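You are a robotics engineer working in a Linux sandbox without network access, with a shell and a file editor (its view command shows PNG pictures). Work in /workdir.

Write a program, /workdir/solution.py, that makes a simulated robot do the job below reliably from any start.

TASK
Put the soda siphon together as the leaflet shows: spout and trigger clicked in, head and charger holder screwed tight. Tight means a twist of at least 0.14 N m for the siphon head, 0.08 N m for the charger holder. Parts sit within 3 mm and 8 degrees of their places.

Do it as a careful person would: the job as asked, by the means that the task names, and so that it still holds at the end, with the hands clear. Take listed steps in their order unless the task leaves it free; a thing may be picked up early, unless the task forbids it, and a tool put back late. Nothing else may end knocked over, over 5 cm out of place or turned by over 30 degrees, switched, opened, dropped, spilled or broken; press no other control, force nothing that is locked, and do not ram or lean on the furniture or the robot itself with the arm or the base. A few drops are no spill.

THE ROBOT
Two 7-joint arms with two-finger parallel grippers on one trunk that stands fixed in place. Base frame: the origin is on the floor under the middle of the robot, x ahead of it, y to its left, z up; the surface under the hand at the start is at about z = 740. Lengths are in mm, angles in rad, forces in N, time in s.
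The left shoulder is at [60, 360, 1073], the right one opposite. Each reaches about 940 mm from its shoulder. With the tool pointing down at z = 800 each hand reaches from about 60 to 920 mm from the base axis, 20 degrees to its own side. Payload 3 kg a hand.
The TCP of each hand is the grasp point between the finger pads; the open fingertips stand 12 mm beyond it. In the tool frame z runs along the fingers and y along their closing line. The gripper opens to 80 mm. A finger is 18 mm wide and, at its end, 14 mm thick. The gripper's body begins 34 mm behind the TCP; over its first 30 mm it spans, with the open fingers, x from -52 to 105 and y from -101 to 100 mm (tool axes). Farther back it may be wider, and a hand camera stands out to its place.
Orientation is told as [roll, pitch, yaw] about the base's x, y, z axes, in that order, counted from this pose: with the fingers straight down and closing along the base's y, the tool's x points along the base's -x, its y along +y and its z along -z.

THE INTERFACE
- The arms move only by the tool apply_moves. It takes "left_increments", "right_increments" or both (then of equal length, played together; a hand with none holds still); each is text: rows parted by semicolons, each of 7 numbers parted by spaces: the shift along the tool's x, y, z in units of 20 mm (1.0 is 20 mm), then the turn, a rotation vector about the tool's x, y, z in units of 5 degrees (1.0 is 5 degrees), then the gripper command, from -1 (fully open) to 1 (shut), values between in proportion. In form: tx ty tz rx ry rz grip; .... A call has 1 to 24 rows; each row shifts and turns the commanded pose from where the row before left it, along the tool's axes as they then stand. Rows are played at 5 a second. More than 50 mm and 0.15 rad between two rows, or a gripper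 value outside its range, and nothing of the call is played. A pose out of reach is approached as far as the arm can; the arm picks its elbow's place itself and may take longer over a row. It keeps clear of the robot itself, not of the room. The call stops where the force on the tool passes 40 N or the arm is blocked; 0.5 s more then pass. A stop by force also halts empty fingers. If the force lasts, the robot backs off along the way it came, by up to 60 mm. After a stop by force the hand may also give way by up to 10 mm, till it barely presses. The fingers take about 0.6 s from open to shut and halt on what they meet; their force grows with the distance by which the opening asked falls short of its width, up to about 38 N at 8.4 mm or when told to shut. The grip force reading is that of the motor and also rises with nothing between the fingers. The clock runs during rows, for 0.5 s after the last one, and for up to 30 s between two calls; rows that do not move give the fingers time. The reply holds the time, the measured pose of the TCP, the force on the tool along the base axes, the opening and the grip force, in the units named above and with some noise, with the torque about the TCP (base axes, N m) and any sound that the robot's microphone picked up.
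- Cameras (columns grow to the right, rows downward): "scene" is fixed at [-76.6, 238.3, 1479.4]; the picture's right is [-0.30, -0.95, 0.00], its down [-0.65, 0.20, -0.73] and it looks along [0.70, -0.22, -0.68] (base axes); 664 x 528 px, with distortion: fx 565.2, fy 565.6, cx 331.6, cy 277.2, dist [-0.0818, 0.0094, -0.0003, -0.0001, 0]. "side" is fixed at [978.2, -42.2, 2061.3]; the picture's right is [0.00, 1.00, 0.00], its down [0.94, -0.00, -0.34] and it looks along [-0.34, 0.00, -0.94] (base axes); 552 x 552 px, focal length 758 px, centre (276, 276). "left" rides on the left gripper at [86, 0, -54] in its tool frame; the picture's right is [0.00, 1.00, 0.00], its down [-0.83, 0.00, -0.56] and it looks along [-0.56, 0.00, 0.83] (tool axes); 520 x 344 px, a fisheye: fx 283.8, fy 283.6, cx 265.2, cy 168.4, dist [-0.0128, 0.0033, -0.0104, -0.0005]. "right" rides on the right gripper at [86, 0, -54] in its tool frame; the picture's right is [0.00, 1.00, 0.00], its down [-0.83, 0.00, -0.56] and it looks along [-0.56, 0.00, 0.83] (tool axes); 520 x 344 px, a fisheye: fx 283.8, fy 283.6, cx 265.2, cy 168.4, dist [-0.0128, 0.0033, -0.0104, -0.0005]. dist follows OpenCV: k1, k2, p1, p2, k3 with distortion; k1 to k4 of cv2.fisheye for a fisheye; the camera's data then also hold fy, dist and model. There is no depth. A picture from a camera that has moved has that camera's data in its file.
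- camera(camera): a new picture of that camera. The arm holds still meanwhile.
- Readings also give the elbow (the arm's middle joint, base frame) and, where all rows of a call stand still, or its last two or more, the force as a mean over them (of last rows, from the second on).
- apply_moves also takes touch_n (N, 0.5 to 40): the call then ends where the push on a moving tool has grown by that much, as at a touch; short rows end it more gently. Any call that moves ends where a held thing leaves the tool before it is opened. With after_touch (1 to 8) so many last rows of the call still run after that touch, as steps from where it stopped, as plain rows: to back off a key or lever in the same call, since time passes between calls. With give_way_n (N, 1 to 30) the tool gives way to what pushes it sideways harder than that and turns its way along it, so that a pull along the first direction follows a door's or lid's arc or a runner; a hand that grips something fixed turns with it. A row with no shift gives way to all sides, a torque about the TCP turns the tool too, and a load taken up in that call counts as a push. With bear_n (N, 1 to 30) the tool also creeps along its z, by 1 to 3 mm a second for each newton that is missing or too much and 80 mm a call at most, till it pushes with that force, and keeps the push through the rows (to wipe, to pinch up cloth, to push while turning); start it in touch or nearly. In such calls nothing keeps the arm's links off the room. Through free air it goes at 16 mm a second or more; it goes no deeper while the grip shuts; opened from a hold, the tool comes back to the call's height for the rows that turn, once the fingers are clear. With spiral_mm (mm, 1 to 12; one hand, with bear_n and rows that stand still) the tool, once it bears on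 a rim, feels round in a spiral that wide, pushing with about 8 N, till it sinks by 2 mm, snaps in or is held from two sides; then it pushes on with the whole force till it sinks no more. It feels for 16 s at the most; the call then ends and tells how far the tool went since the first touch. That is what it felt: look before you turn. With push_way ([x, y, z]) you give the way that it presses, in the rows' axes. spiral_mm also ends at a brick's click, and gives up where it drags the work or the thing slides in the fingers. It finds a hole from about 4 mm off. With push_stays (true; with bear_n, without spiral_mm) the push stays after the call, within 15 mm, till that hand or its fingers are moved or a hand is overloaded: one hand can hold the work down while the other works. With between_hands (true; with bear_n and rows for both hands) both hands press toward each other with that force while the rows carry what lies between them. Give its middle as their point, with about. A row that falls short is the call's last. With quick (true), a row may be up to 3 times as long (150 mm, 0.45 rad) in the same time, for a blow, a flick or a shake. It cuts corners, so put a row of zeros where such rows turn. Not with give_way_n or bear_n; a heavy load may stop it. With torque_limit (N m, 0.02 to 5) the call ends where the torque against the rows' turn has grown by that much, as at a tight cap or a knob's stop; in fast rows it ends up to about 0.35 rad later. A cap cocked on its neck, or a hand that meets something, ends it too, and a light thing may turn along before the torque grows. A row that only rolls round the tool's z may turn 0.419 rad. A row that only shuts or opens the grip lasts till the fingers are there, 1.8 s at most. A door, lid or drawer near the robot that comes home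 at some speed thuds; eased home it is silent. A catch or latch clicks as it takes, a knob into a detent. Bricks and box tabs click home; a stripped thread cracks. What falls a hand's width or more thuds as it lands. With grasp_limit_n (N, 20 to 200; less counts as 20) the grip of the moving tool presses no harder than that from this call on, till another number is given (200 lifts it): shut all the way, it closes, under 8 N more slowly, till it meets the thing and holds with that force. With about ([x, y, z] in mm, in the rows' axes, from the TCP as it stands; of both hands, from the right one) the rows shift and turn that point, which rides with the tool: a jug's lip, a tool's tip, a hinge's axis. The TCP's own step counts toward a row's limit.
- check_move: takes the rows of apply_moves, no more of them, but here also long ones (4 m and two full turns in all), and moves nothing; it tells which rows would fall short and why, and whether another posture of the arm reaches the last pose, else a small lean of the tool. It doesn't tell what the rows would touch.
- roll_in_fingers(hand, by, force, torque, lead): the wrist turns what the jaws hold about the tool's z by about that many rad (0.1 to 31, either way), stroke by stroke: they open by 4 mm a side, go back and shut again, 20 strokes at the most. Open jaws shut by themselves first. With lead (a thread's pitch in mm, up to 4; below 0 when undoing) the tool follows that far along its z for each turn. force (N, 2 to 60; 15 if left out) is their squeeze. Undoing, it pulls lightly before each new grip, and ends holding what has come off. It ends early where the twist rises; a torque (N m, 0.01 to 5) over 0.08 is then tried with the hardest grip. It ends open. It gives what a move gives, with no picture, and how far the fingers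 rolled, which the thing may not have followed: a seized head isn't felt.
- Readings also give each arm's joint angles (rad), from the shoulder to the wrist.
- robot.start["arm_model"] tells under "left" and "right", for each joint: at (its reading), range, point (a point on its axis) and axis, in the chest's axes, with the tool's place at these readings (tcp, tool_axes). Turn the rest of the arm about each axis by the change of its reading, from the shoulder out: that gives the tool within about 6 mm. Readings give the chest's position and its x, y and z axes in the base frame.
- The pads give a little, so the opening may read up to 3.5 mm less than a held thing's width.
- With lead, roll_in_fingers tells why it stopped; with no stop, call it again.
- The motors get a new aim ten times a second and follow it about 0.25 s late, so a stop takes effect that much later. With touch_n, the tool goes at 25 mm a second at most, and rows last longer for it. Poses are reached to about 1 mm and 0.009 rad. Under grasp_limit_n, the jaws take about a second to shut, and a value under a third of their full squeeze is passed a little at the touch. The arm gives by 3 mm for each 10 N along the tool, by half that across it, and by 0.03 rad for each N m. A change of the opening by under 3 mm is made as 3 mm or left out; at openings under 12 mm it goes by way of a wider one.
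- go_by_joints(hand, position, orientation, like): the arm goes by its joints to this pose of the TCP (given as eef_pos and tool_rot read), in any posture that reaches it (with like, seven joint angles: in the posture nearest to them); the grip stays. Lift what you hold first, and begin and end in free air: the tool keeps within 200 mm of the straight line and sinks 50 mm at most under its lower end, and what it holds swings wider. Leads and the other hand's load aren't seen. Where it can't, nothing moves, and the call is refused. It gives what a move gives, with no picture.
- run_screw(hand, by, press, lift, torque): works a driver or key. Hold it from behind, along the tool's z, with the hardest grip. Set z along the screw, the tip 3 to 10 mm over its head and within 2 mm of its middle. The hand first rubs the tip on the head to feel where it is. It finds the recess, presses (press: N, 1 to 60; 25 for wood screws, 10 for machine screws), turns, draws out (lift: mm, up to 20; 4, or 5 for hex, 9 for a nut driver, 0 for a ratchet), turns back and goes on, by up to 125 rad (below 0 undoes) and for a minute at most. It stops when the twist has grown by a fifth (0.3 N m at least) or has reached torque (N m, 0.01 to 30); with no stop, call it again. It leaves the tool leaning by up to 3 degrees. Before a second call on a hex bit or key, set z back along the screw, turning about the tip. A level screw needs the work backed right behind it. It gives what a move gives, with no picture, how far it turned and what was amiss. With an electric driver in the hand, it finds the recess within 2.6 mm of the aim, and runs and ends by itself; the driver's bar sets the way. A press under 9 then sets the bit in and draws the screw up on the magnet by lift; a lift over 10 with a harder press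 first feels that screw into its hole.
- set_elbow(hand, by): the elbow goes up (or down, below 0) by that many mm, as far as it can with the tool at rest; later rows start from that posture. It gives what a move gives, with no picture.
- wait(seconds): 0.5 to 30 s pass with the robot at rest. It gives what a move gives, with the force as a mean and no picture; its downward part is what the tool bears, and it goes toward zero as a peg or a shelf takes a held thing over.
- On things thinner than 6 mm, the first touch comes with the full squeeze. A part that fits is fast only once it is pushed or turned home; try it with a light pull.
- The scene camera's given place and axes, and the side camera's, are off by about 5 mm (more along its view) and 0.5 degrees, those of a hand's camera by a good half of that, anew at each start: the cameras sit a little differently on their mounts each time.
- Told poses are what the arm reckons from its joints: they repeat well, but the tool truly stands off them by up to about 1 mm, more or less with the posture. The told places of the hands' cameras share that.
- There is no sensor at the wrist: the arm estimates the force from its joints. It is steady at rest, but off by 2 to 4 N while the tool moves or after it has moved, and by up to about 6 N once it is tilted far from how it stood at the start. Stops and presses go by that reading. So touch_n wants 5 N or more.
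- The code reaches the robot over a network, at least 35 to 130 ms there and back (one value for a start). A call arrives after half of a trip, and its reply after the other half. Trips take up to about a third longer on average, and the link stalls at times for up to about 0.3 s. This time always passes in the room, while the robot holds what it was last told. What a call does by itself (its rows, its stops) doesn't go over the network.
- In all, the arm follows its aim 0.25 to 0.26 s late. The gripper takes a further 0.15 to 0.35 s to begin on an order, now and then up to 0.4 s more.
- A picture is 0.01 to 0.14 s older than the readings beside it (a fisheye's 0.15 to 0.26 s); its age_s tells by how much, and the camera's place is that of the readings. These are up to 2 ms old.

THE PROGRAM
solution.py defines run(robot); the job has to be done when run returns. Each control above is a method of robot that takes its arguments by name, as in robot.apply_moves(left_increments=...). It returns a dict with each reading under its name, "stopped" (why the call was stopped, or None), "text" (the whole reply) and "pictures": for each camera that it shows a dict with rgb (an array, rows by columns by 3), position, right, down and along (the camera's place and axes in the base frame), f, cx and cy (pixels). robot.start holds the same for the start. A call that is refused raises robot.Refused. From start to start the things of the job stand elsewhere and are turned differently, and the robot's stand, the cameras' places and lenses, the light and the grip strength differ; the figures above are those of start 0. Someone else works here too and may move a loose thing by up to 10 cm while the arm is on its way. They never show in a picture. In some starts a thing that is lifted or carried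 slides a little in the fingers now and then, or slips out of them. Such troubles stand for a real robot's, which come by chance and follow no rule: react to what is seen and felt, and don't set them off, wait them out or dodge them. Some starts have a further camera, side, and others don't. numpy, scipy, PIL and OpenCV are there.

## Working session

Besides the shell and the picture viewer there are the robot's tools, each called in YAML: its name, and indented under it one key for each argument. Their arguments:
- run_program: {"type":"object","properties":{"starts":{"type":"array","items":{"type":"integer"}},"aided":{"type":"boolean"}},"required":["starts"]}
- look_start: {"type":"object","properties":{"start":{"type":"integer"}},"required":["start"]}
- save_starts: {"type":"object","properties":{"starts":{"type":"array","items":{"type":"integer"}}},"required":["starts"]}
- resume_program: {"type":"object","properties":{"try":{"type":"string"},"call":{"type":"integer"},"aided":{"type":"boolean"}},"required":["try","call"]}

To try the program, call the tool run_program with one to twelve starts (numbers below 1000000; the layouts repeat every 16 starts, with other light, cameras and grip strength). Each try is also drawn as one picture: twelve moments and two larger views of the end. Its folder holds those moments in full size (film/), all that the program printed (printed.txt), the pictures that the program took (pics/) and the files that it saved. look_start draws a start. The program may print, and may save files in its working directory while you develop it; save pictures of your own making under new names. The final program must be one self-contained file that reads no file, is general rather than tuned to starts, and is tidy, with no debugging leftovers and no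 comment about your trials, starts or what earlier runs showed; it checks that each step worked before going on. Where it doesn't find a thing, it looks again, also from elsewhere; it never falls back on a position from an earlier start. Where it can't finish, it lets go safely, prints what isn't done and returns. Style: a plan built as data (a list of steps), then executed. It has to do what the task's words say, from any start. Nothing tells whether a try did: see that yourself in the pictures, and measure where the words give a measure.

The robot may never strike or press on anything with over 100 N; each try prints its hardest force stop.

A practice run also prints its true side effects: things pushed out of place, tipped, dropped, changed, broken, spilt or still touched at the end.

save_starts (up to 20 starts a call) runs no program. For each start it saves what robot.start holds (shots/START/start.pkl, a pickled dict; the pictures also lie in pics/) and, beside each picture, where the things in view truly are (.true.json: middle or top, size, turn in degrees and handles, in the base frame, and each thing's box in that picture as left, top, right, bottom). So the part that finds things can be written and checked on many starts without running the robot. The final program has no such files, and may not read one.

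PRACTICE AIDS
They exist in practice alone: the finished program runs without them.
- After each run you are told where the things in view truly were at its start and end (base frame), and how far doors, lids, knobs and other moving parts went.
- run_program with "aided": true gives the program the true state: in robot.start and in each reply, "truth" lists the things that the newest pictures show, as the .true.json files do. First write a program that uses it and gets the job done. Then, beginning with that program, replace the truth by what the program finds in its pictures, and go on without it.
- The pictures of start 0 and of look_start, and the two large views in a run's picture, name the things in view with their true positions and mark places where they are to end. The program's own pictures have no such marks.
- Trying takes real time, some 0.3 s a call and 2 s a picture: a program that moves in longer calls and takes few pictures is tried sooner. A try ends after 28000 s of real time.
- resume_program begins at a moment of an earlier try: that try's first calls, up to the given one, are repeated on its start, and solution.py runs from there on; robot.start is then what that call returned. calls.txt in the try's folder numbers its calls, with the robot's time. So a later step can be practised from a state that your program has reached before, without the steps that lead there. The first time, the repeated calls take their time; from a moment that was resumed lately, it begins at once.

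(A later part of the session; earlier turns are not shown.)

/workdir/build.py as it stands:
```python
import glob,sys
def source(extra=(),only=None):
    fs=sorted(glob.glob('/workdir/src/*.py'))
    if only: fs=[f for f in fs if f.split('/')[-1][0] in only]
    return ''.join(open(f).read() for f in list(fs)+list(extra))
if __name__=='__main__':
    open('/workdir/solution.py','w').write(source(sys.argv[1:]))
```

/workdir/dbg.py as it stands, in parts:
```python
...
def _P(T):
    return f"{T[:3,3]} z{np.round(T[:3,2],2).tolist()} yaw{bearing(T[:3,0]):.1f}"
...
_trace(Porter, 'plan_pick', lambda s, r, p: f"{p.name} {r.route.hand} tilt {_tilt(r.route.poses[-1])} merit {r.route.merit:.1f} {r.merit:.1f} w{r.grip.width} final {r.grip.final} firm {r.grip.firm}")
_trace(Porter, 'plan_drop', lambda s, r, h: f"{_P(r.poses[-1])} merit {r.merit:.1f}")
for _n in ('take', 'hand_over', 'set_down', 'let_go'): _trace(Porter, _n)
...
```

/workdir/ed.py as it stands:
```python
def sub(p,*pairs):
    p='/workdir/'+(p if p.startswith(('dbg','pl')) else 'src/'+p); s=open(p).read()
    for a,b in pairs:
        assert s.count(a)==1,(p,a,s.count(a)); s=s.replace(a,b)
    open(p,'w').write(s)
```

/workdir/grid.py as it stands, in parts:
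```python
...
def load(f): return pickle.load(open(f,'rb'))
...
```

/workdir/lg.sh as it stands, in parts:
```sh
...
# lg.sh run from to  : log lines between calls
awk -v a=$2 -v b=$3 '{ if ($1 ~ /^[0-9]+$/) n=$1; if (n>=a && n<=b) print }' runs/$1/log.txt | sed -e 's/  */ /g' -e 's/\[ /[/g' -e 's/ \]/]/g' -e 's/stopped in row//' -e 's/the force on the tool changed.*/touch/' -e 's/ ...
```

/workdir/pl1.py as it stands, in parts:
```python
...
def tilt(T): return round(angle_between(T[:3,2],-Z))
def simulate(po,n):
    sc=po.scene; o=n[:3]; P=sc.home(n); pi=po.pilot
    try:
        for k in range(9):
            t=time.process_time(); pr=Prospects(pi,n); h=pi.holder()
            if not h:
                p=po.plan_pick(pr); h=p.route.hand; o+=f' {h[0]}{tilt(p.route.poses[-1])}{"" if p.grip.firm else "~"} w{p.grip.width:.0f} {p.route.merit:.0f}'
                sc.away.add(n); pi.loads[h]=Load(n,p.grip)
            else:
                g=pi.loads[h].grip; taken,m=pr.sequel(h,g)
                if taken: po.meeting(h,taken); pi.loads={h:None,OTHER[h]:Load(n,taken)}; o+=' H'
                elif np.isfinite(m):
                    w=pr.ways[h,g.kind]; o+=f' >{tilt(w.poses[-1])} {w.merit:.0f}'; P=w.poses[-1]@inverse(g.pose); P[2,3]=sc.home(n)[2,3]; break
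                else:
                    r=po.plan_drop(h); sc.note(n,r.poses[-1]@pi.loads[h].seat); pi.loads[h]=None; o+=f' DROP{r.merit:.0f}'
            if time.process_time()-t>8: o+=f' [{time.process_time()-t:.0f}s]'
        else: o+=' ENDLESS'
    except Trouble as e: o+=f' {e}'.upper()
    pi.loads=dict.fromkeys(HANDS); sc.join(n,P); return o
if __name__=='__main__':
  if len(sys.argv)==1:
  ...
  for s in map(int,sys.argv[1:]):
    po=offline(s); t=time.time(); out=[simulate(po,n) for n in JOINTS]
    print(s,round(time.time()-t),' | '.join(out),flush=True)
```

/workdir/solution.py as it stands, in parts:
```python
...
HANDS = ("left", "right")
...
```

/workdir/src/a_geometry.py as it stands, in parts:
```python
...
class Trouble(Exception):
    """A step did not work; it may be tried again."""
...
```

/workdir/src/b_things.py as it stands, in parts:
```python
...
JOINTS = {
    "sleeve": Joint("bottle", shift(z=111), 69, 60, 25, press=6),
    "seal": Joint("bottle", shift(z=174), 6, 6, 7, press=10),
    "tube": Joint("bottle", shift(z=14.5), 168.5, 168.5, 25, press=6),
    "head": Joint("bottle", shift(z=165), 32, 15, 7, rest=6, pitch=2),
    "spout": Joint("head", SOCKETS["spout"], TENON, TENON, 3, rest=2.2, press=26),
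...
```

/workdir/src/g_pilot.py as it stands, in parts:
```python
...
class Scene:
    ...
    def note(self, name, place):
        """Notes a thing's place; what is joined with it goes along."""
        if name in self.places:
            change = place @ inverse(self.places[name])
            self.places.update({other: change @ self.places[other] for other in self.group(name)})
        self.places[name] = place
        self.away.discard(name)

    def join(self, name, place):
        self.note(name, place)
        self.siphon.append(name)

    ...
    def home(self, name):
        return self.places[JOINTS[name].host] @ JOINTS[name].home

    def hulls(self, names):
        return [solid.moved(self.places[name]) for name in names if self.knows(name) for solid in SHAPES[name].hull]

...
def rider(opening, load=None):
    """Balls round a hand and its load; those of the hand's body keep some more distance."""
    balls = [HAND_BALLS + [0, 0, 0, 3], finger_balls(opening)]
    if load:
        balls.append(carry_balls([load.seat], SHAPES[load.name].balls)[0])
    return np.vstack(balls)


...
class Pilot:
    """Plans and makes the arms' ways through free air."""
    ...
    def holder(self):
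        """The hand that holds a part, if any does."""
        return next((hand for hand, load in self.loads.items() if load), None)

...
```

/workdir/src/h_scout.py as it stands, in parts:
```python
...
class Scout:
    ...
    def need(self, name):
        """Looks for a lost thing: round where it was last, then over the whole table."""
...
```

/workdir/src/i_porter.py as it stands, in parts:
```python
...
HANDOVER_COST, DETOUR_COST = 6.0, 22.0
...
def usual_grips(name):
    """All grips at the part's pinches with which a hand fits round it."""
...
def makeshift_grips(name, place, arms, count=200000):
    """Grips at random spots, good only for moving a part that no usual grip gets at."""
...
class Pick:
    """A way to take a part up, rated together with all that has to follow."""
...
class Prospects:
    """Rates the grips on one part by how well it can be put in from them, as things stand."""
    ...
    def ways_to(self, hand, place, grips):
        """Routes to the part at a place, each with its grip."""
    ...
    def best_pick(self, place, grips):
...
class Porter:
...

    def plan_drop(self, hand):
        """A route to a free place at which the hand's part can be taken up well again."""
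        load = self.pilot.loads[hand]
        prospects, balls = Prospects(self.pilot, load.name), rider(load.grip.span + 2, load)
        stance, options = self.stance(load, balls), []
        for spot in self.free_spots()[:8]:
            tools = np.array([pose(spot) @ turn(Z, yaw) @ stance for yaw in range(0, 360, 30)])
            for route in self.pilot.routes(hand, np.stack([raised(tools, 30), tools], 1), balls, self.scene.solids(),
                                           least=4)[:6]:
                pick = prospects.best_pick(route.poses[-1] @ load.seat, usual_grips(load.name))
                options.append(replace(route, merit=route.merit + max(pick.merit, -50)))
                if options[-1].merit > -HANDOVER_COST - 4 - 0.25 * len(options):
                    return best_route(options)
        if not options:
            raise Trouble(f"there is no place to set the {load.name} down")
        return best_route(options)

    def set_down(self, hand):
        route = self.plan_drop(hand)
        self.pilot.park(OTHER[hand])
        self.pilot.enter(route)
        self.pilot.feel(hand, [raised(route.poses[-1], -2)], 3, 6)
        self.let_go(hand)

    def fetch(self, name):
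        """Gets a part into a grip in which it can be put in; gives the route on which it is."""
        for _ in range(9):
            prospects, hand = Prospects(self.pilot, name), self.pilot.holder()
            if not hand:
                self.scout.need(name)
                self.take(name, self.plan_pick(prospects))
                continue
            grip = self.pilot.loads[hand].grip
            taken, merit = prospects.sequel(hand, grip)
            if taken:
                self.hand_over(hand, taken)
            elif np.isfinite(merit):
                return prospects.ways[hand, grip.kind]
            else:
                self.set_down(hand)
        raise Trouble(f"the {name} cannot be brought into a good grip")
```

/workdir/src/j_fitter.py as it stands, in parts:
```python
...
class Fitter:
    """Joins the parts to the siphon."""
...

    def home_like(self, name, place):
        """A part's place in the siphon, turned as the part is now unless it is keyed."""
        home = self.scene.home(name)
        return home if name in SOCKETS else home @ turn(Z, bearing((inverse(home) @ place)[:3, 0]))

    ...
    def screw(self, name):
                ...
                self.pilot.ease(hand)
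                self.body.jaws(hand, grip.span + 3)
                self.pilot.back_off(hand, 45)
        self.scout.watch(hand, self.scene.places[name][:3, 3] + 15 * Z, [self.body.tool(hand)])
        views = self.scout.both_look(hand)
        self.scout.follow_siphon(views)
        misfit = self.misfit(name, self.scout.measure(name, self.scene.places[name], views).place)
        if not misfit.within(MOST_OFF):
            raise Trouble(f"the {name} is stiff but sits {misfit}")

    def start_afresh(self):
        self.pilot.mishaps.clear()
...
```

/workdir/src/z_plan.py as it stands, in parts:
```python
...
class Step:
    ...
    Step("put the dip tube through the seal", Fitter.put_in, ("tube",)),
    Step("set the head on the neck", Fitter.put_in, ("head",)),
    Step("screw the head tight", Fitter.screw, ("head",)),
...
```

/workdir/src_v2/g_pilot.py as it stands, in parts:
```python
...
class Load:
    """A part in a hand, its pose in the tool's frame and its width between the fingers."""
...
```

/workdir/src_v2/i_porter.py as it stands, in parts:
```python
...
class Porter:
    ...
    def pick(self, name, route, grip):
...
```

```bash
cd /workdir && cat > /tmp/e.py <<'EOF'
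from ed import sub
sub('g_pilot.py',
("""    def hulls(self, names):
""","""    def once_joined(self, name):
        \"\"\"The scene as it will be with one more part in the siphon.\"\"\"
        return replace(self, places=self.places | {name: self.home(name)}, away=self.away - {name},
                       siphon=self.siphon + [name])

    def hulls(self, names):
"""))
sub('i_porter.py',
("""    def plan_drop(self, hand):
""","""    def plan_drop(self, hand, prospects):
"""),
("""        prospects, balls = Prospects(self.pilot, load.name), rider(load.grip.span + 2, load)
""","""        balls = rider(load.grip.span + 2, load)
"""),
("""    def set_down(self, hand):
        route = self.plan_drop(hand)
""","""    def set_down(self, hand, prospects=None):
        route = self.plan_drop(hand, prospects or Prospects(self.pilot, self.pilot.loads[hand].name))
"""),
("""                self.set_down(hand)
        raise Trouble(f"the {name} cannot be brought into a good grip")
""","""                self.set_down(hand, prospects)
        raise Trouble(f"the {name} cannot be brought into a good grip")

    def make_handy(self, name):
        \"\"\"Moves a part to a better place if it would be hard to get at once the head is on.\"\"\"
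        later = Prospects(Pilot(self.body, self.scene.once_joined("head")), name)
        if not self.pilot.holder():
            self.scout.need(name)
            place = self.scene.places[name]
            if later.best_pick(place, usual_grips(name)).merit > -DETOUR_COST:
                return
            grips = usual_grips(name) + makeshift_grips(name, place, self.body.arms.values())
            picks = [Pick(*way) for hand in HANDS for way in Prospects(self.pilot, name).ways_to(hand, place, grips)]
            if not picks:
                return
            self.take(name, max(picks, key=lambda pick: pick.route.merit))
        self.set_down(self.pilot.holder(), later)
"""))
sub('j_fitter.py',
("""    def home_like(self""","""    def make_handy(self, name):
        self.porter.make_handy(name)

    def home_like(self"""))
sub('z_plan.py',
("""    Step("set the head on the neck",""","""    *(Step(f"have the {name} within easy reach", Fitter.make_handy, (name,))
      for name in ("spout", "trigger", "charger", "holder")),
    Step("set the head on the neck","""))
sub('dbg.py',("lambda s, r, h: f\"{_P(r.poses[-1])} merit","lambda s, r, *a: f\"{_P(r.poses[-1])} merit"))
sub('pl1.py',
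("r=po.plan_drop(h);","r=po.plan_drop(h,pr);"),
("if __name__","""def handy(po,n):
    o=[]; pi=po.pilot; sc=po.scene
    def take(name,p):
        h=p.route.hand; o.append(f'{n[:3]} EARLY {h[0]}{tilt(p.route.poses[-1])}{"" if p.grip.firm else "~"} w{p.grip.width:.0f} {p.route.merit:.0f}'); sc.away.add(n); pi.loads[h]=Load(n,p.grip)
    def set_down(h,pr):
        r=po.plan_drop(h,pr); sc.note(n,r.poses[-1]@pi.loads[h].seat); pi.loads[h]=None; o.append(f'DROP{r.merit:.0f} {r.poses[-1][:2,3].round()}')
    po.take,po.set_down=take,set_down
    try: po.make_handy(n)
    except Trouble as e: o.append(str(e).upper()); pi.loads=dict.fromkeys(HANDS)
    return ' '.join(o)
if __name__"""),
("out=[simulate(po,n) for n in JOINTS]","N=list(JOINTS); out=list(filter(None,[simulate(po,n) for n in N[:3]]+[handy(po,n) for n in N[4:]]+[simulate(po,n) for n in N[3:]]))"))
EOF
python3 -c "exec(open('/tmp/e.py').read())"; export OMP_NUM_THREADS=1;  (python3 pl1.py 16 17 18 19 20 21 22 23 > v/pl_a.txt 2>&1 &  python3 pl1.py 24 25 26 27 28 29 30 31 > v/pl_b.txt 2>&1; wait); cat v/pl_a.txt v/pl_b.txt
```

```text
16 25 sle l15 w30 -3 >15 -3 | sea r0 w30 0 >0 -3 | tub l1 w18 -1 >0 -3 | hea l0 w50 0 >0 0 | spo l5 w8 -3 H >0 -1 | tri l4 w12 -0 H >0 -1 | cha r0 w18 0 >0 0 | hol r45 w30 -5 >45 -0
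17 66 sle l0 w30 -0 >0 -3 | sea l0 w30 0 >0 -3 | tub l1 w18 -1 >0 -3 | spo EARLY l5 w28 -0 DROP-11 [ 592. -120.] | tri EARLY l1~ w44 -3 DROP-9 [435.  44.] | hea l0 w50 0 >0 -0 | spo r5 w8 -1 H >0 -1 | tri l4 w12 -0 H >0 -2 | cha l0 w18 0 >0 0 | hol l0 w30 -0 H >0 -1
18 47 sle l0 w30 0 >0 -3 | sea l15 w30 -2 DROP-4 l0 w30 -0 >0 -3 | tub l1 w18 -1 >0 -3 | spo EARLY r25~ w12 -7 DROP-10 [601. 108.] | hea l15 w50 -2 >15 0 | spo l5 w8 -1 H >0 -1 | tri l5 w12 -3 H >0 -1 | cha r0 w18 0 >0 0 | hol l0 w30 -0 H >0 -0
19 43 sle r0 w30 -0 >0 -3 | sea r30 w30 -3 DROP-4 l0 w30 -0 >0 -3 | tub r0 w18 -1 >0 -3 | tri EARLY r5~ w8 -5 DROP-8 [379. -23.] | hea l15 w50 -2 >15 -0 | spo l3 w8 -7 H >0 -1 | tri l4 w12 -0 H >0 -1 | cha r0 w18 -1 >0 0 | hol l45 w30 -5 >45 -0
20 28 sle l0 w30 0 >0 -3 | sea r0 w30 0 >0 -3 | tub l0 w18 -1 >0 -3 | hea l0 w50 0 >0 0 | spo l4 w8 -3 H >0 -1 | tri l4 w12 -4 H >0 -1 | cha l0 w18 -1 >0 0 | hol l45 w30 -4 >45 -0
21 29 sle r15 w30 -2 >15 -3 | sea r15 w30 -5 DROP-3 l0 w30 -0 >0 -3 | tub l0 w18 -1 >0 -3 | hea l0 w50 0 >0 -0 | spo l5 w8 -4 H >0 -1 | tri l4 w12 -0 H >0 -1 | cha r0 w18 0 >0 0 | hol l0 w30 -0 H >0 -0
22 59 sle l0 w30 0 >0 -3 | sea r0 w30 0 >0 -3 | tub l0 w18 -1 >0 -3 | spo EARLY r1~ w28 -3 DROP-10 [651. -40.] | tri EARLY l1~ w64 -3 DROP-10 [717. -90.] | hea l0 w50 -0 >0 0 | spo l5 w8 -1 H >0 -1 | tri l4 w12 -1 H >0 -1 | cha l0 w18 0 >0 0 | hol l0 w30 -0 H >0 -0
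23 45 sle r0 w30 -0 >0 -3 | sea l0 w30 -1 >0 -3 | tub r0 w18 -1 >0 -3 | spo EARLY r33~ w12 -7 DROP-8 [ 392. -160.] | tri EARLY l0~ w12 -3 DROP-8 [472. -61.] | hea l0 w50 0 >0 -0 | spo l5 w8 -1 H >0 -1 | tri l4 w12 -0 H >0 -1 | cha l0 w18 0 >0 0 | hol l45 w30 -5 >45 -0
24 33 sle r15 w30 -2 >15 -3 | sea l0 w30 -0 >0 -3 | tub l0 w18 -1 >0 -3 | spo EARLY l16 w8 -3 DROP-10 [486. -22.] | hea r30 w50 -4 >30 -0 | spo r5 w8 -2 H >0 -1 | tri l4 w12 -2 H >0 -1 | cha l15 w18 -2 >15 0 | hol l30 w30 -9 >60 -0
25 43 sle l0 w30 -0 >0 -3 | sea l0 w30 -7 >0 -3 | tub r0 w18 -1 >0 -3 | tri EARLY r0~ w12 -4 DROP-8 [567. -45.] | hea r0 w50 0 >0 0 | spo l5 w8 -2 H >0 -1 | tri r4 w12 -1 H >0 -1 | cha l0 w18 0 >0 0 | hol r45 w30 -5 >45 -0
26 26 sle r0 w30 0 >0 -3 | sea r0 w30 -5 >0 -3 | tub r0 w18 -1 >0 -3 | tri EARLY r4~ w16 -5 DROP-8 [629. -88.] | hea r0 w50 -0 >0 -0 | spo r5 w8 -7 H >15 -1 | tri l4 w12 -1 H >0 -1 | cha r0 w18 0 >0 0 | hol r45 w30 -5 >45 -0
27 36 sle r15 w30 -2 >15 -3 | sea l0 w30 0 >0 -3 | tub l1 w18 -1 >0 -3 | spo EARLY l10 w28 -1 DROP-8 [311. -11.] | hea l30 w13 -2 H >45 -0 | spo l5 w8 -1 H >0 -1 | tri l4 w12 -6 H >0 -1 | cha l15 w18 -1 >15 0 | hol l30 w30 -5 >60 -0
28 47 sle r30 w30 -3 >30 -3 | sea l15 w30 -4 DROP-4 l0 w30 -1 >0 -3 | tub l0 w18 -1 >0 -3 | tri EARLY l1~ w8 -3 DROP-13 [593. 154.] | hea l45 w13 -3 H >30 -0 | spo r11 w8 -5 H >0 -1 | tri r4 w12 -3 H >0 -1 | cha l45 w18 -5 >45 0 | hol r45 w30 -5 >45 -0
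29 58 sle r45 w30 -8 >45 -3 | sea r15 w30 -3 DROP-4 l0 w30 -0 >0 -3 | tub r0 w18 -1 >0 -3 | spo EARLY l32~ w52 -6 DROP-13 [416. -72.] | tri EARLY r1~ w44 -3 DROP-24 [ 446. -139.] | hol EARLY r46~ w36 -6 DROP-6 [487.  51.] | hea l0 w50 0 >0 -0 | spo r5 w8 -2 H >0 -1 | tri l15 w29 -2 DROP-8 l4 w12 -0 H >0 -1 | cha l0 w18 0 >0 0 | hol r15 w30 -1 H >0 -0
30 21 sle l0 w30 -0 >0 -3 | sea l0 w30 -4 >0 -3 | tub l0 w18 -1 >0 -3 | hea r45 w16 -2 H >45 -0 | spo l5 w8 -3 H >0 -2 | tri l6 w12 -6 H >30 -2 | cha l0 w18 -1 >0 0 | hol r30 w30 -4 >60 -0
31 23 sle r15 w30 -2 >15 -3 | sea l0 w30 -1 >0 -3 | tub l0 w18 -1 >0 -3 | hea r45 w50 -5 >45 -0 | spo l5 w8 -2 H >0 -1 | tri r4 w12 -2 H >0 -1 | cha r0 w18 0 >0 0 | hol r30 w30 -1 H >0 -0
```

```bash
cd /workdir && grep -n "====\|= stroke" runs/018_start20/log.txt | cut -c1-100; grep "torqu=" runs/018_start20/log.txt | sed -e 's/  */ /g' -e 's/the torque grew.*/TORQUE/' -e 's/stopped in row//' | cut -c1-170
```

```text
1:==== find the parts (after call 0)
79:==== put the sleeve into the bottle's neck (after call 65)
148:==== put the seal into the neck (after call 101)
322:==== put the dip tube through the seal (after call 209)
395:==== set the head on the neck (after call 247)
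975:==== screw the head tight (after call 502)
1001:   = stroke False turned 138 cpu0
1031:   = stroke False turned 316 cpu0
1067:   = stroke False turned 494 cpu0
1093:   = stroke False turned 670 cpu0
1126:   = stroke False turned 856 cpu0
1159:   = stroke False turned 1015 cpu0
1194:   = stroke True turned 1047 cpu0
1210:==== click the spout in (after call 592)
1390:==== click the trigger in (after call 680)
1506:==== stand the charger in the head (after call 737)
1574:==== set the holder over the charger (after call 775)
1794:==== screw the holder tight (after call 869)
1820:   = stroke False turned 261 cpu0
1866:   = stroke False turned 520 cpu0
1902:   = stroke False turned 780 cpu0
1954:   = stroke False turned 1044 cpu0
2012:   = stroke True turned 1084 cpu0
2029:==== take the hands clear (after call 939)
516 t799 ap7 bear_=15 torqu=0.25 l [396.5 -39.1 941. ] [ 0.3 -0.3 131.4] F [-1.3, 1.0, 13.4] Mz -0.11 op 49.5 q7 -3.08 
527 t816 ap9 bear_=15 torqu=0.25 l [395.9 -40.1 939.3] [ 0. 0.1 130.9] F [2.2, -2.0, 15.4] Mz -0.01 op 49.5 q7 -3.05 
538 t832 ap9 bear_=15 torqu=0.25 l [395.2 -41. 938.4] [ 0. -0.1 129.3] F [-1.1, 2.3, 15.2] Mz 0.02 op 49.5 q7 -3.03 
548 t848 ap9 bear_=15 torqu=0.25 l [395.6 -41.7 939. ] [ 0. -0.2 127.7] F [0.5, 1.3, 15.3] Mz -0.19 op 49.5 q7 -2.98 
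558 t864 ap9 bear_=15 torqu=0.25 l [394.3 -43. 938.3] [ -0.2 -0.1 126. ] F [3.2, -3.4, 12.1] Mz -0.09 op 49.3 q7 -2.81 
559 t865 ap1 bear_=15 torqu=0.25 l [394.2 -43.1 938.2] [ -0.2 0. 109.9] F [-0.3, -1.1, 17.1] Mz -0.02 op 49.3 q7 -3.05 
569 t880 ap8 bear_=15 torqu=0.25 l [392.8 -41.5 938. ] [ 0.1 0. 121. ] F [0.9, 2.9, 15.1] Mz -0.07 op 49.5 q7 -2.73 
570 t881 ap1 bear_=15 torqu=0.25 l [393.2 -41.6 937.7] [ 0.1 0.1 100.5] F [3.1, 3.0, 15.3] Mz -0.13 op 49.5 q7 -3.05 
582 t899 ap23 bear_=26 torqu=0.25 l [394.8 -42.1 936.9] [ 0. 0.2 -109.7] F [1.4, 0.6, 1.7] Mz 0.0 op 49.5 q7 -0.74 STOP  9 (left hand): TORQUE
583 t900 ap10 bear_=26 torqu=0.25 l [397. -45.2 936.7] [ 0. 0.1 -115.8] F [-0.9, 0.1, 2.7] Mz -0.05 op 49.5 q7 -0.83 STOP  5 (left hand): TORQUE
883 t1367 ap12 bear_=15 torqu=0.25 r [ 394.8 -42.1 1011.3] [ 0.2 0.4 -43.5] F [-0.2, -1.1, 12.9] Mz 0.05 op 28.6 q7 1.46 
894 t1385 ap12 bear_=15 torqu=0.25 r [ 394.8 -42.3 1010.6] [ 0.6 0.9 -42.9] F [-0.9, 0.2, 14.2] Mz 0.06 op 28.8 q7 1.44 
904 t1403 ap12 bear_=15 torqu=0.25 r [ 395.3 -43.2 1009.5] [ 0.5 0.8 -43.4] F [-0.3, 1.4, 13.4] Mz 0.1 op 29.3 q7 1.45 
916 t1423 ap11 bear_=15 torqu=0.25 r [ 394.9 -41.7 1009.2] [ 0.2 0.2 -18.9] F [-2.6, -1.2, 14.2] Mz 0.02 op 29.5 q7 1.04 
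917 t1425 ap7 bear_=26 torqu=0.25 r [ 394.9 -41.5 1008.9] [ 0.3 0.3 -46.1] F [-2.5, -0.9, 27.3] Mz 0.01 op 29.5 q7 1.51 
929 t1444 ap23 bear_=26 torqu=0.25 r [ 395.3 -40.1 1008.9] [ -0.8 0. -176.9] F [1.8, 0.4, 0.7] Mz 0.1 op 29.5 q7 -2.42 STOP  10 (right hand): TORQUE
930 t1446 ap10 bear_=26 torqu=0.25 r [ 396.3 -38.6 1008.7] [ -0.8 0.3 176.7] F [0.8, 0.0, 1.6] Mz 0.12 op 29.3 q7 -2.3 STOP  4 (right hand): TORQUE
```

```bash
cd /workdir && cat > /tmp/e.py <<'EOF'
from ed import sub
sub('j_fitter.py',
("""            raise Trouble(f"the {name} is stiff but sits {misfit}")
""","""            raise Trouble(f"the {name} is stiff but sits {misfit}")
        self.scene.places[name] = self.home_like(name, self.scene.places[name])
"""))
EOF
python3 -c "exec(open('/tmp/e.py').read())"; cat > undef.py <<'EOF'
import ast,builtins,sys,re
src=open(sys.argv[1]).read(); t=ast.parse(src)
defs=set(dir(builtins)); used={}
for n in ast.walk(t):
    if isinstance(n,(ast.FunctionDef,ast.ClassDef)): defs.add(n.name)
    elif isinstance(n,ast.arg): defs.add(n.arg)
    elif isinstance(n,ast.Name): (defs.add(n.id) if isinstance(n.ctx,ast.Store) else used.setdefault(n.id,n.lineno))
    elif isinstance(n,ast.alias): defs.add((n.asname or n.name).split('.')[0])
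    elif isinstance(n,ast.ExceptHandler) and n.name: defs.add(n.name)
print('undefined',{k:v for k,v in used.items() if k not in defs})
names=[n.name for n in ast.walk(t) if isinstance(n,(ast.FunctionDef,ast.ClassDef))]+[x.id for n in t.body if isinstance(n,ast.Assign) for tg in n.targets for x in ast.walk(tg) if isinstance(x,ast.Name)]+[(a.asname or a.name) for n in t.body if isinstance(n,(ast.Import,ast.ImportFrom)) for a in n.names]
print('unused',[n for n in names if len(re.findall(r'\b'+n+r'\b',src))<2 and not n.startswith('__')])
attrs={n.attr for n in ast.walk(t) if isinstance(n,ast.Attribute) and isinstance(n.ctx,ast.Store)}|set(names)|{n.target.id for n in ast.walk(t) if isinstance(n,ast.AnnAssign)}
bad={n.attr for n in ast.walk(t) if isinstance(n,ast.Attribute) and (isinstance(n.value,ast.Name) and n.value.id in('self','fitter','Fitter','prospects','load','grip','joint','route','pick','scene','view','arm') or isinstance(n.value,ast.Attribute) and n.value.attr in('pilot','body','scene','scout','porter','grip','route')) and n.attr not in attrs}
print('attrs',bad); print('long',[i+1 for i,l in enumerate(src.split('\n')) if len(l)>120])
EOF
python3 build.py && python3 undef.py solution.py && python3 build.py dbg.py && python3 -c "import solution"
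```

```text
undefined {}
unused ['angle_between']
attrs set()
long [495, 504, 549, 861, 1484, 1648, 1742, 1963, 2048]
```

run_program:
  starts: [16,17,18,19,22,23,28,29]
  aided: true

```text
start 16: the program ran to its end; ended at 938 s after 595 calls; force stops 0; side effects: none; picture: runs/019_start16/film.png
truly, at the start (base frame, mm): siphon bottle middle [427.0, -111.0, 830.0], turned -120.0 degrees; white filler sleeve middle [829.0, 1.0, 771.0], turned -67.0 degrees; orange seal middle [298.0, 92.0, 744.0], turned 74.0 degrees; dip tube middle [635.0, -50.0, 839.0], turned -180.0 degrees; soda charger middle [804.0, -128.0, 772.0], turned -177.0 degrees; siphon head middle [300.0, -86.0, 768.0], turned 92.0 degrees; steel spout middle [537.0, -16.0, 746.0], turned -73.0 degrees; red trigger middle [495.0, 44.0, 747.0], turned 82.0 degrees; charger holder middle [397.0, 15.0, 755.0], turned 147.0 degrees; leaflet middle [612.0, -330.0, 873.0], turned -179.0 degrees; drying block middle [690.0, -5.0, 760.0], turned -180.0 degrees; leaflet middle [500.0, -541.0, 873.0], turned 0.0 degrees
truly, at the end (base frame, mm): siphon bottle middle [438.0, -112.0, 830.0], turned -132.0 degrees; white filler sleeve middle [439.0, -112.0, 882.0], turned 130.0 degrees; orange seal middle [438.0, -112.0, 918.0], turned 108.0 degrees; dip tube middle [437.0, -113.0, 846.0], turned -80.0 degrees; soda charger middle [438.0, -112.0, 983.0], turned -140.0 degrees; siphon head middle [439.0, -114.0, 933.0], turned -147.0 degrees; steel spout middle [409.0, -69.0, 950.0], turned -146.0 degrees; red trigger middle [468.0, -157.0, 954.0], turned -146.0 degrees; charger holder middle [438.0, -112.0, 986.0], turned 3.0 degrees
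Trying to put the seal into the neck: the seal slipped out of the right hand
Trying to click the spout in: the left hand missed the spout
The siphon is put together.
calls 595 clock 938 cpu 136 views 102

start 17: the program ran to its end; ended at 1019 s after 557 calls; force stops 0; side effects: none; picture: runs/019_start17/film.png
truly, at the start (base frame, mm): siphon bottle middle [406.0, -205.0, 830.0], turned -24.0 degrees; white filler sleeve middle [703.0, 20.0, 779.0], turned 53.0 degrees; orange seal middle [424.0, 54.0, 744.0], turned 110.0 degrees; dip tube middle [585.0, -32.0, 839.0], turned 179.0 degrees; soda charger middle [668.0, -107.0, 772.0], turned 144.0 degrees; siphon head middle [485.0, -29.0, 768.0], turned -128.0 degrees; steel spout middle [568.0, -143.0, 746.0], turned 67.0 degrees; red trigger middle [636.0, -176.0, 747.0], turned -139.0 degrees; charger holder middle [378.0, -51.0, 755.0], turned -68.0 degrees; leaflet middle [500.0, -541.0, 873.0], turned 0.0 degrees; leaflet middle [708.0, -328.0, 873.0], turned 179.0 degrees; drying block middle [640.0, 12.0, 760.0], turned 179.0 degrees
truly, at the end (base frame, mm): siphon bottle middle [411.0, -208.0, 830.0], turned -55.0 degrees; white filler sleeve middle [411.0, -207.0, 882.0], turned 52.0 degrees; orange seal middle [410.0, -207.0, 918.0], turned -177.0 degrees; dip tube middle [410.0, -206.0, 846.0], turned -15.0 degrees; soda charger middle [668.0, -107.0, 772.0], turned 144.0 degrees; siphon head middle [411.0, -206.0, 933.0], turned -1.0 degrees; steel spout middle [431.0, 51.0, 746.0], turned 130.0 degrees; red trigger middle [423.0, 41.0, 753.0], turned -112.0 degrees; charger holder middle [378.0, -51.0, 755.0], turned -68.0 degrees
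Trying to have the spout within easy reach: the spout slipped out of the left hand
Trying to screw the head tight: the right hand finds no place to watch from
Trying to click the spout in: the right hand met something on its way to a grip
Trying to click the spout in: the left hand met something on its way to a grip
Trying to click the spout in: the right hand met something on its way to a grip
Trying to click the spout in: the left hand met something on its way to a grip
Trying to click the spout in: the right hand met something on its way to a grip
Trying to click the spout in: the left hand met something on its way to a grip
Trying to click the spout in: the right hand met something on its way to a grip
Trying to click the spout in: the left hand met something on its way to a grip
Trying to click the spout in: the left hand met something on its way to a grip
Trying to click the spout in: the spout is not where it was
Trying to click the spout in: the right hand met something on its way to a grip
Trying to click the spout in: the left hand met something on its way to a grip
Not done: click the spout in; click the trigger in; stand the charger in the head; set the holder over the charger; screw the holder tight
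calls 557 clock 1019 cpu 230 views 91

start 18: the program ran to its end; ended at 1226 s after 747 calls; force stops 0; side effects: none; picture: runs/019_start18/film.png
truly, at the start (base frame, mm): siphon bottle middle [449.0, -78.0, 830.0], turned -7.0 degrees; white filler sleeve middle [573.0, 82.0, 771.0], turned 54.0 degrees; orange seal middle [565.0, -111.0, 744.0], turned -15.0 degrees; dip tube middle [690.0, 28.0, 839.0], turned 178.0 degrees; soda charger middle [632.0, -47.0, 772.0], turned 53.0 degrees; siphon head middle [562.0, -11.0, 768.0], turned 169.0 degrees; steel spout middle [867.0, -62.0, 746.0], turned -136.0 degrees; red trigger middle [668.0, 121.0, 755.0], turned 153.0 degrees; charger holder middle [478.0, 57.0, 755.0], turned -70.0 degrees; leaflet middle [699.0, -271.0, 873.0], turned 177.0 degrees; leaflet middle [550.0, -491.0, 873.0], turned 0.0 degrees; drying block middle [747.0, 71.0, 760.0], turned 178.0 degrees
truly, at the end (base frame, mm): siphon bottle middle [449.0, -90.0, 830.0], turned -27.0 degrees; white filler sleeve middle [449.0, -91.0, 882.0], turned 61.0 degrees; orange seal middle [449.0, -91.0, 918.0], turned 151.0 degrees; dip tube middle [448.0, -92.0, 846.0], turned -88.0 degrees; soda charger middle [449.0, -90.0, 983.0], turned 33.0 degrees; siphon head middle [448.0, -92.0, 933.0], turned 160.0 degrees; steel spout middle [466.0, -41.0, 950.0], turned 162.0 degrees; red trigger middle [430.0, -141.0, 954.0], turned 160.0 degrees; charger holder middle [449.0, -90.0, 986.0], turned 101.0 degrees
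Trying to have the spout within easy reach: the spout slipped out of the right hand
Trying to set the head on the neck: the head is not where it was
Trying to click the spout in: the right hand missed the spout
The siphon is put together.
calls 747 clock 1226 cpu 195 views 127

start 19: the program ran to its end; ended at 1063 s after 753 calls; force stops 0; side effects: none; picture: runs/019_start19/film.png
truly, at the start (base frame, mm): siphon bottle middle [502.0, -147.0, 830.0], turned -169.0 degrees; white filler sleeve middle [628.0, -214.0, 771.0], turned -174.0 degrees; orange seal middle [851.0, -56.0, 744.0], turned -63.0 degrees; dip tube middle [608.0, -86.0, 839.0], turned 176.0 degrees; soda charger middle [693.0, -185.0, 772.0], turned -114.0 degrees; siphon head middle [364.0, -129.0, 768.0], turned 18.0 degrees; steel spout middle [589.0, 10.0, 752.0], turned 172.0 degrees; red trigger middle [628.0, -160.0, 747.0], turned -95.0 degrees; charger holder middle [281.0, -49.0, 755.0], turned 65.0 degrees; leaflet middle [697.0, -348.0, 873.0], turned 180.0 degrees; drying block middle [666.0, -45.0, 760.0], turned 176.0 degrees; leaflet middle [500.0, -591.0, 873.0], turned 0.0 degrees
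truly, at the end (base frame, mm): siphon bottle middle [502.0, -147.0, 830.0], turned -169.0 degrees; white filler sleeve middle [502.0, -147.0, 882.0], turned -158.0 degrees; orange seal middle [876.0, -8.0, 744.0], turned -62.0 degrees; dip tube middle [608.0, -86.0, 839.0], turned 176.0 degrees; soda charger middle [693.0, -185.0, 772.0], turned -114.0 degrees; siphon head middle [364.0, -129.0, 768.0], turned 18.0 degrees; steel spout middle [589.0, 10.0, 752.0], turned 172.0 degrees; red trigger middle [628.0, -160.0, 747.0], turned -95.0 degrees; charger holder middle [281.0, -49.0, 755.0], turned 65.0 degrees
Trying to put the seal into the neck: the right hand missed the seal
Trying to put the seal into the neck: the seal is not where it was
Trying to put the seal into the neck: no hand can get at the seal
Trying to put the seal into the neck: no hand can get at the seal
Trying to put the seal into the neck: the seal is nowhere to be seen
Trying to put the seal into the neck: the seal is nowhere to be seen
Trying to put the seal into the neck: the seal is nowhere to be seen
Trying to put the seal into the neck: the seal is nowhere to be seen
Trying to put the seal into the neck: the seal is nowhere to be seen
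Trying to put the seal into the neck: the seal is nowhere to be seen
Trying to put the seal into the neck: the seal is nowhere to be seen
Trying to put the seal into the neck: the seal is nowhere to be seen
Not done: put the seal into the neck; put the dip tube through the seal; have the spout within easy reach; have the trigger within easy reach; have the charger within easy reach; have the holder within easy reach; set the head on the neck; screw the head tight; click the spout in; click the trigger in; stand the charger in the head; set the holder over the charger; screw the holder tight
calls 753 clock 1063 cpu 100 views 225

start 22: the program ran to its end; ended at 1156 s after 600 calls; force stops 0; side effects: none; picture: runs/019_start22/film.png
truly, at the start (base frame, mm): siphon bottle middle [375.0, 58.0, 830.0], turned -76.0 degrees; white filler sleeve middle [648.0, -43.0, 771.0], turned -98.0 degrees; orange seal middle [466.0, -31.0, 744.0], turned -130.0 degrees; dip tube middle [701.0, 24.0, 839.0], turned 179.0 degrees; soda charger middle [627.0, 130.0, 772.0], turned -124.0 degrees; siphon head middle [559.0, -10.0, 768.0], turned 137.0 degrees; steel spout middle [810.0, -101.0, 746.0], turned -17.0 degrees; red trigger middle [654.0, -110.0, 747.0], turned -119.0 degrees; charger holder middle [599.0, 73.0, 755.0], turned -177.0 degrees; leaflet middle [730.0, -263.0, 873.0], turned 178.0 degrees; leaflet middle [550.0, -491.0, 873.0], turned 0.0 degrees
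truly, at the end (base frame, mm): siphon bottle middle [388.0, 48.0, 830.0], turned 152.0 degrees; white filler sleeve middle [388.0, 49.0, 882.0], turned 155.0 degrees; orange seal middle [388.0, 48.0, 918.0], turned 171.0 degrees; dip tube middle [389.0, 48.0, 846.0], turned -41.0 degrees; soda charger middle [627.0, 130.0, 772.0], turned -124.0 degrees; siphon head middle [386.0, 49.0, 933.0], turned 49.0 degrees; steel spout middle [908.0, -117.0, 746.0], turned -18.0 degrees; red trigger middle [667.0, -136.0, 747.0], turned 105.0 degrees; charger holder middle [599.0, 73.0, 755.0], turned -177.0 degrees
Trying to have the spout within easy reach: the right hand missed the spout
Trying to have the spout within easy reach: the spout is not where it was
Trying to have the trigger within easy reach: the trigger slipped out of the left hand
Trying to click the spout in: no hand can get at the spout
Trying to click the spout in: no hand can get at the spout
Trying to click the spout in: no hand can get at the spout
Trying to click the spout in: no hand can get at the spout
Trying to click the spout in: no hand can get at the spout
Trying to click the spout in: no hand can get at the spout
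Trying to click the spout in: no hand can get at the spout
Trying to click the spout in: no hand can get at the spout
Trying to click the spout in: no hand can get at the spout
Trying to click the spout in: no hand can get at the spout
Trying to click the spout in: no hand can get at the spout
Trying to click the spout in: no hand can get at the spout
Not done: click the spout in; click the trigger in; stand the charger in the head; set the holder over the charger; screw the holder tight
calls 600 clock 1156 cpu 381 views 139

start 23: the program ran to its end; ended at 1571 s after 880 calls; force stops 0; side effects: none; picture: runs/019_start23/film.png
truly, at the start (base frame, mm): siphon bottle middle [574.0, -194.0, 830.0], turned -63.0 degrees; white filler sleeve middle [688.0, -222.0, 771.0], turned 32.0 degrees; orange seal middle [461.0, -259.0, 744.0], turned 168.0 degrees; dip tube middle [685.0, -150.0, 839.0], turned -180.0 degrees; soda charger middle [622.0, -23.0, 772.0], turned -1.0 degrees; siphon head middle [341.0, -288.0, 768.0], turned -41.0 degrees; steel spout middle [891.0, -177.0, 746.0], turned -80.0 degrees; red trigger middle [561.0, -64.0, 747.0], turned 37.0 degrees; charger holder middle [367.0, -88.0, 755.0], turned -148.0 degrees; leaflet middle [695.0, -391.0, 873.0], turned 179.0 degrees; leaflet middle [550.0, -641.0, 873.0], turned 0.0 degrees
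truly, at the end (base frame, mm): siphon bottle middle [579.0, -199.0, 830.0], turned -80.0 degrees; white filler sleeve middle [579.0, -198.0, 882.0], turned 16.0 degrees; orange seal middle [579.0, -198.0, 918.0], turned -135.0 degrees; dip tube middle [579.0, -197.0, 846.0], turned 112.0 degrees; soda charger middle [579.0, -199.0, 983.0], turned -154.0 degrees; siphon head middle [578.0, -197.0, 933.0], turned 28.0 degrees; steel spout middle [604.0, -244.0, 950.0], turned 28.0 degrees; red trigger middle [553.0, -151.0, 954.0], turned 29.0 degrees; charger holder middle [367.0, -88.0, 755.0], turned -148.0 degrees
Trying to put the sleeve into the bottle's neck: the sleeve slipped out of the right hand
Trying to put the sleeve into the bottle's neck: the sleeve slipped out of the right hand
Trying to set the holder over the charger: the left hand missed the holder
Trying to set the holder over the charger: the left hand missed the holder
Trying to set the holder over the charger: the left hand missed the holder
Trying to set the holder over the charger: the left hand missed the holder
Trying to set the holder over the charger: the left hand missed the holder
Trying to set the holder over the charger: the left hand missed the holder
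Trying to set the holder over the charger: the left hand missed the holder
Trying to set the holder over the charger: the left hand missed the holder
Trying to set the holder over the charger: the left hand missed the holder
Trying to set the holder over the charger: the left hand missed the holder
Trying to set the holder over the charger: the left hand missed the holder
Trying to set the holder over the charger: the left hand missed the holder
Not done: set the holder over the charger; screw the holder tight
calls 880 clock 1571 cpu 236 views 137

start 28: the program ran to its end; ended at 1138 s after 681 calls; force stops 0; side effects: none; picture: runs/019_start28/film.png
truly, at the start (base frame, mm): siphon bottle middle [636.0, 0.0, 830.0], turned -135.0 degrees; white filler sleeve middle [585.0, -70.0, 771.0], turned -27.0 degrees; orange seal middle [717.0, 37.0, 744.0], turned -91.0 degrees; dip tube middle [679.0, 142.0, 839.0], turned -144.0 degrees; soda charger middle [780.0, 18.0, 772.0], turned -143.0 degrees; siphon head middle [550.0, 79.0, 768.0], turned -38.0 degrees; steel spout middle [589.0, 181.0, 749.0], turned -144.0 degrees; red trigger middle [795.0, 116.0, 747.0], turned 45.0 degrees; charger holder middle [496.0, -119.0, 755.0], turned -85.0 degrees; drying block middle [697.0, 211.0, 760.0], turned -144.0 degrees
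truly, at the end (base frame, mm): siphon bottle middle [638.0, -5.0, 830.0], turned -166.0 degrees; white filler sleeve middle [638.0, -4.0, 882.0], turned -15.0 degrees; orange seal middle [639.0, -4.0, 918.0], turned -15.0 degrees; dip tube middle [638.0, -5.0, 846.0], turned -2.0 degrees; soda charger middle [637.0, -4.0, 983.0], turned 124.0 degrees; siphon head middle [636.0, -5.0, 933.0], turned 89.0 degrees; steel spout middle [690.0, -5.0, 950.0], turned 91.0 degrees; red trigger middle [584.0, -3.0, 954.0], turned 88.0 degrees; charger holder middle [638.0, -5.0, 986.0], turned -61.0 degrees
Trying to set the head on the neck: the head is not where it was
Trying to click the spout in: the right hand met something on its way to a grip
Trying to click the spout in: the right hand missed the spout
The siphon is put together.
calls 681 clock 1138 cpu 261 views 119

start 29: the program ran to its end; ended at 1212 s after 735 calls; force stops 0; side effects: none; picture: runs/019_start29/film.png
truly, at the start (base frame, mm): siphon bottle middle [583.0, -45.0, 830.0], turned -150.0 degrees; white filler sleeve middle [876.0, -107.0, 771.0], turned -115.0 degrees; orange seal middle [784.0, -126.0, 744.0], turned 113.0 degrees; dip tube middle [685.0, -50.0, 839.0], turned 180.0 degrees; soda charger middle [474.0, -67.0, 772.0], turned -42.0 degrees; siphon head middle [379.0, 14.0, 768.0], turned 48.0 degrees; steel spout middle [862.0, 54.0, 746.0], turned 55.0 degrees; red trigger middle [437.0, -139.0, 747.0], turned 55.0 degrees; charger holder middle [583.0, 48.0, 755.0], turned -1.0 degrees; leaflet middle [757.0, -273.0, 873.0], turned -180.0 degrees; drying block middle [740.0, -5.0, 760.0], turned 180.0 degrees; leaflet middle [550.0, -541.0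, 873.0], turned 0.0 degrees
truly, at the end (base frame, mm): siphon bottle middle [592.0, -54.0, 830.0], turned -175.0 degrees; white filler sleeve middle [591.0, -54.0, 882.0], turned -5.0 degrees; orange seal middle [591.0, -54.0, 918.0], turned 30.0 degrees; dip tube middle [590.0, -54.0, 846.0], turned 95.0 degrees; soda charger middle [592.0, -54.0, 983.0], turned 52.0 degrees; siphon head middle [593.0, -56.0, 933.0], turned -160.0 degrees; steel spout middle [574.0, -5.0, 950.0], turned -160.0 degrees; red trigger middle [611.0, -105.0, 954.0], turned -159.0 degrees; charger holder middle [592.0, -54.0, 986.0], turned -58.0 degrees
The siphon is put together.
calls 735 clock 1212 cpu 205 views 124
```

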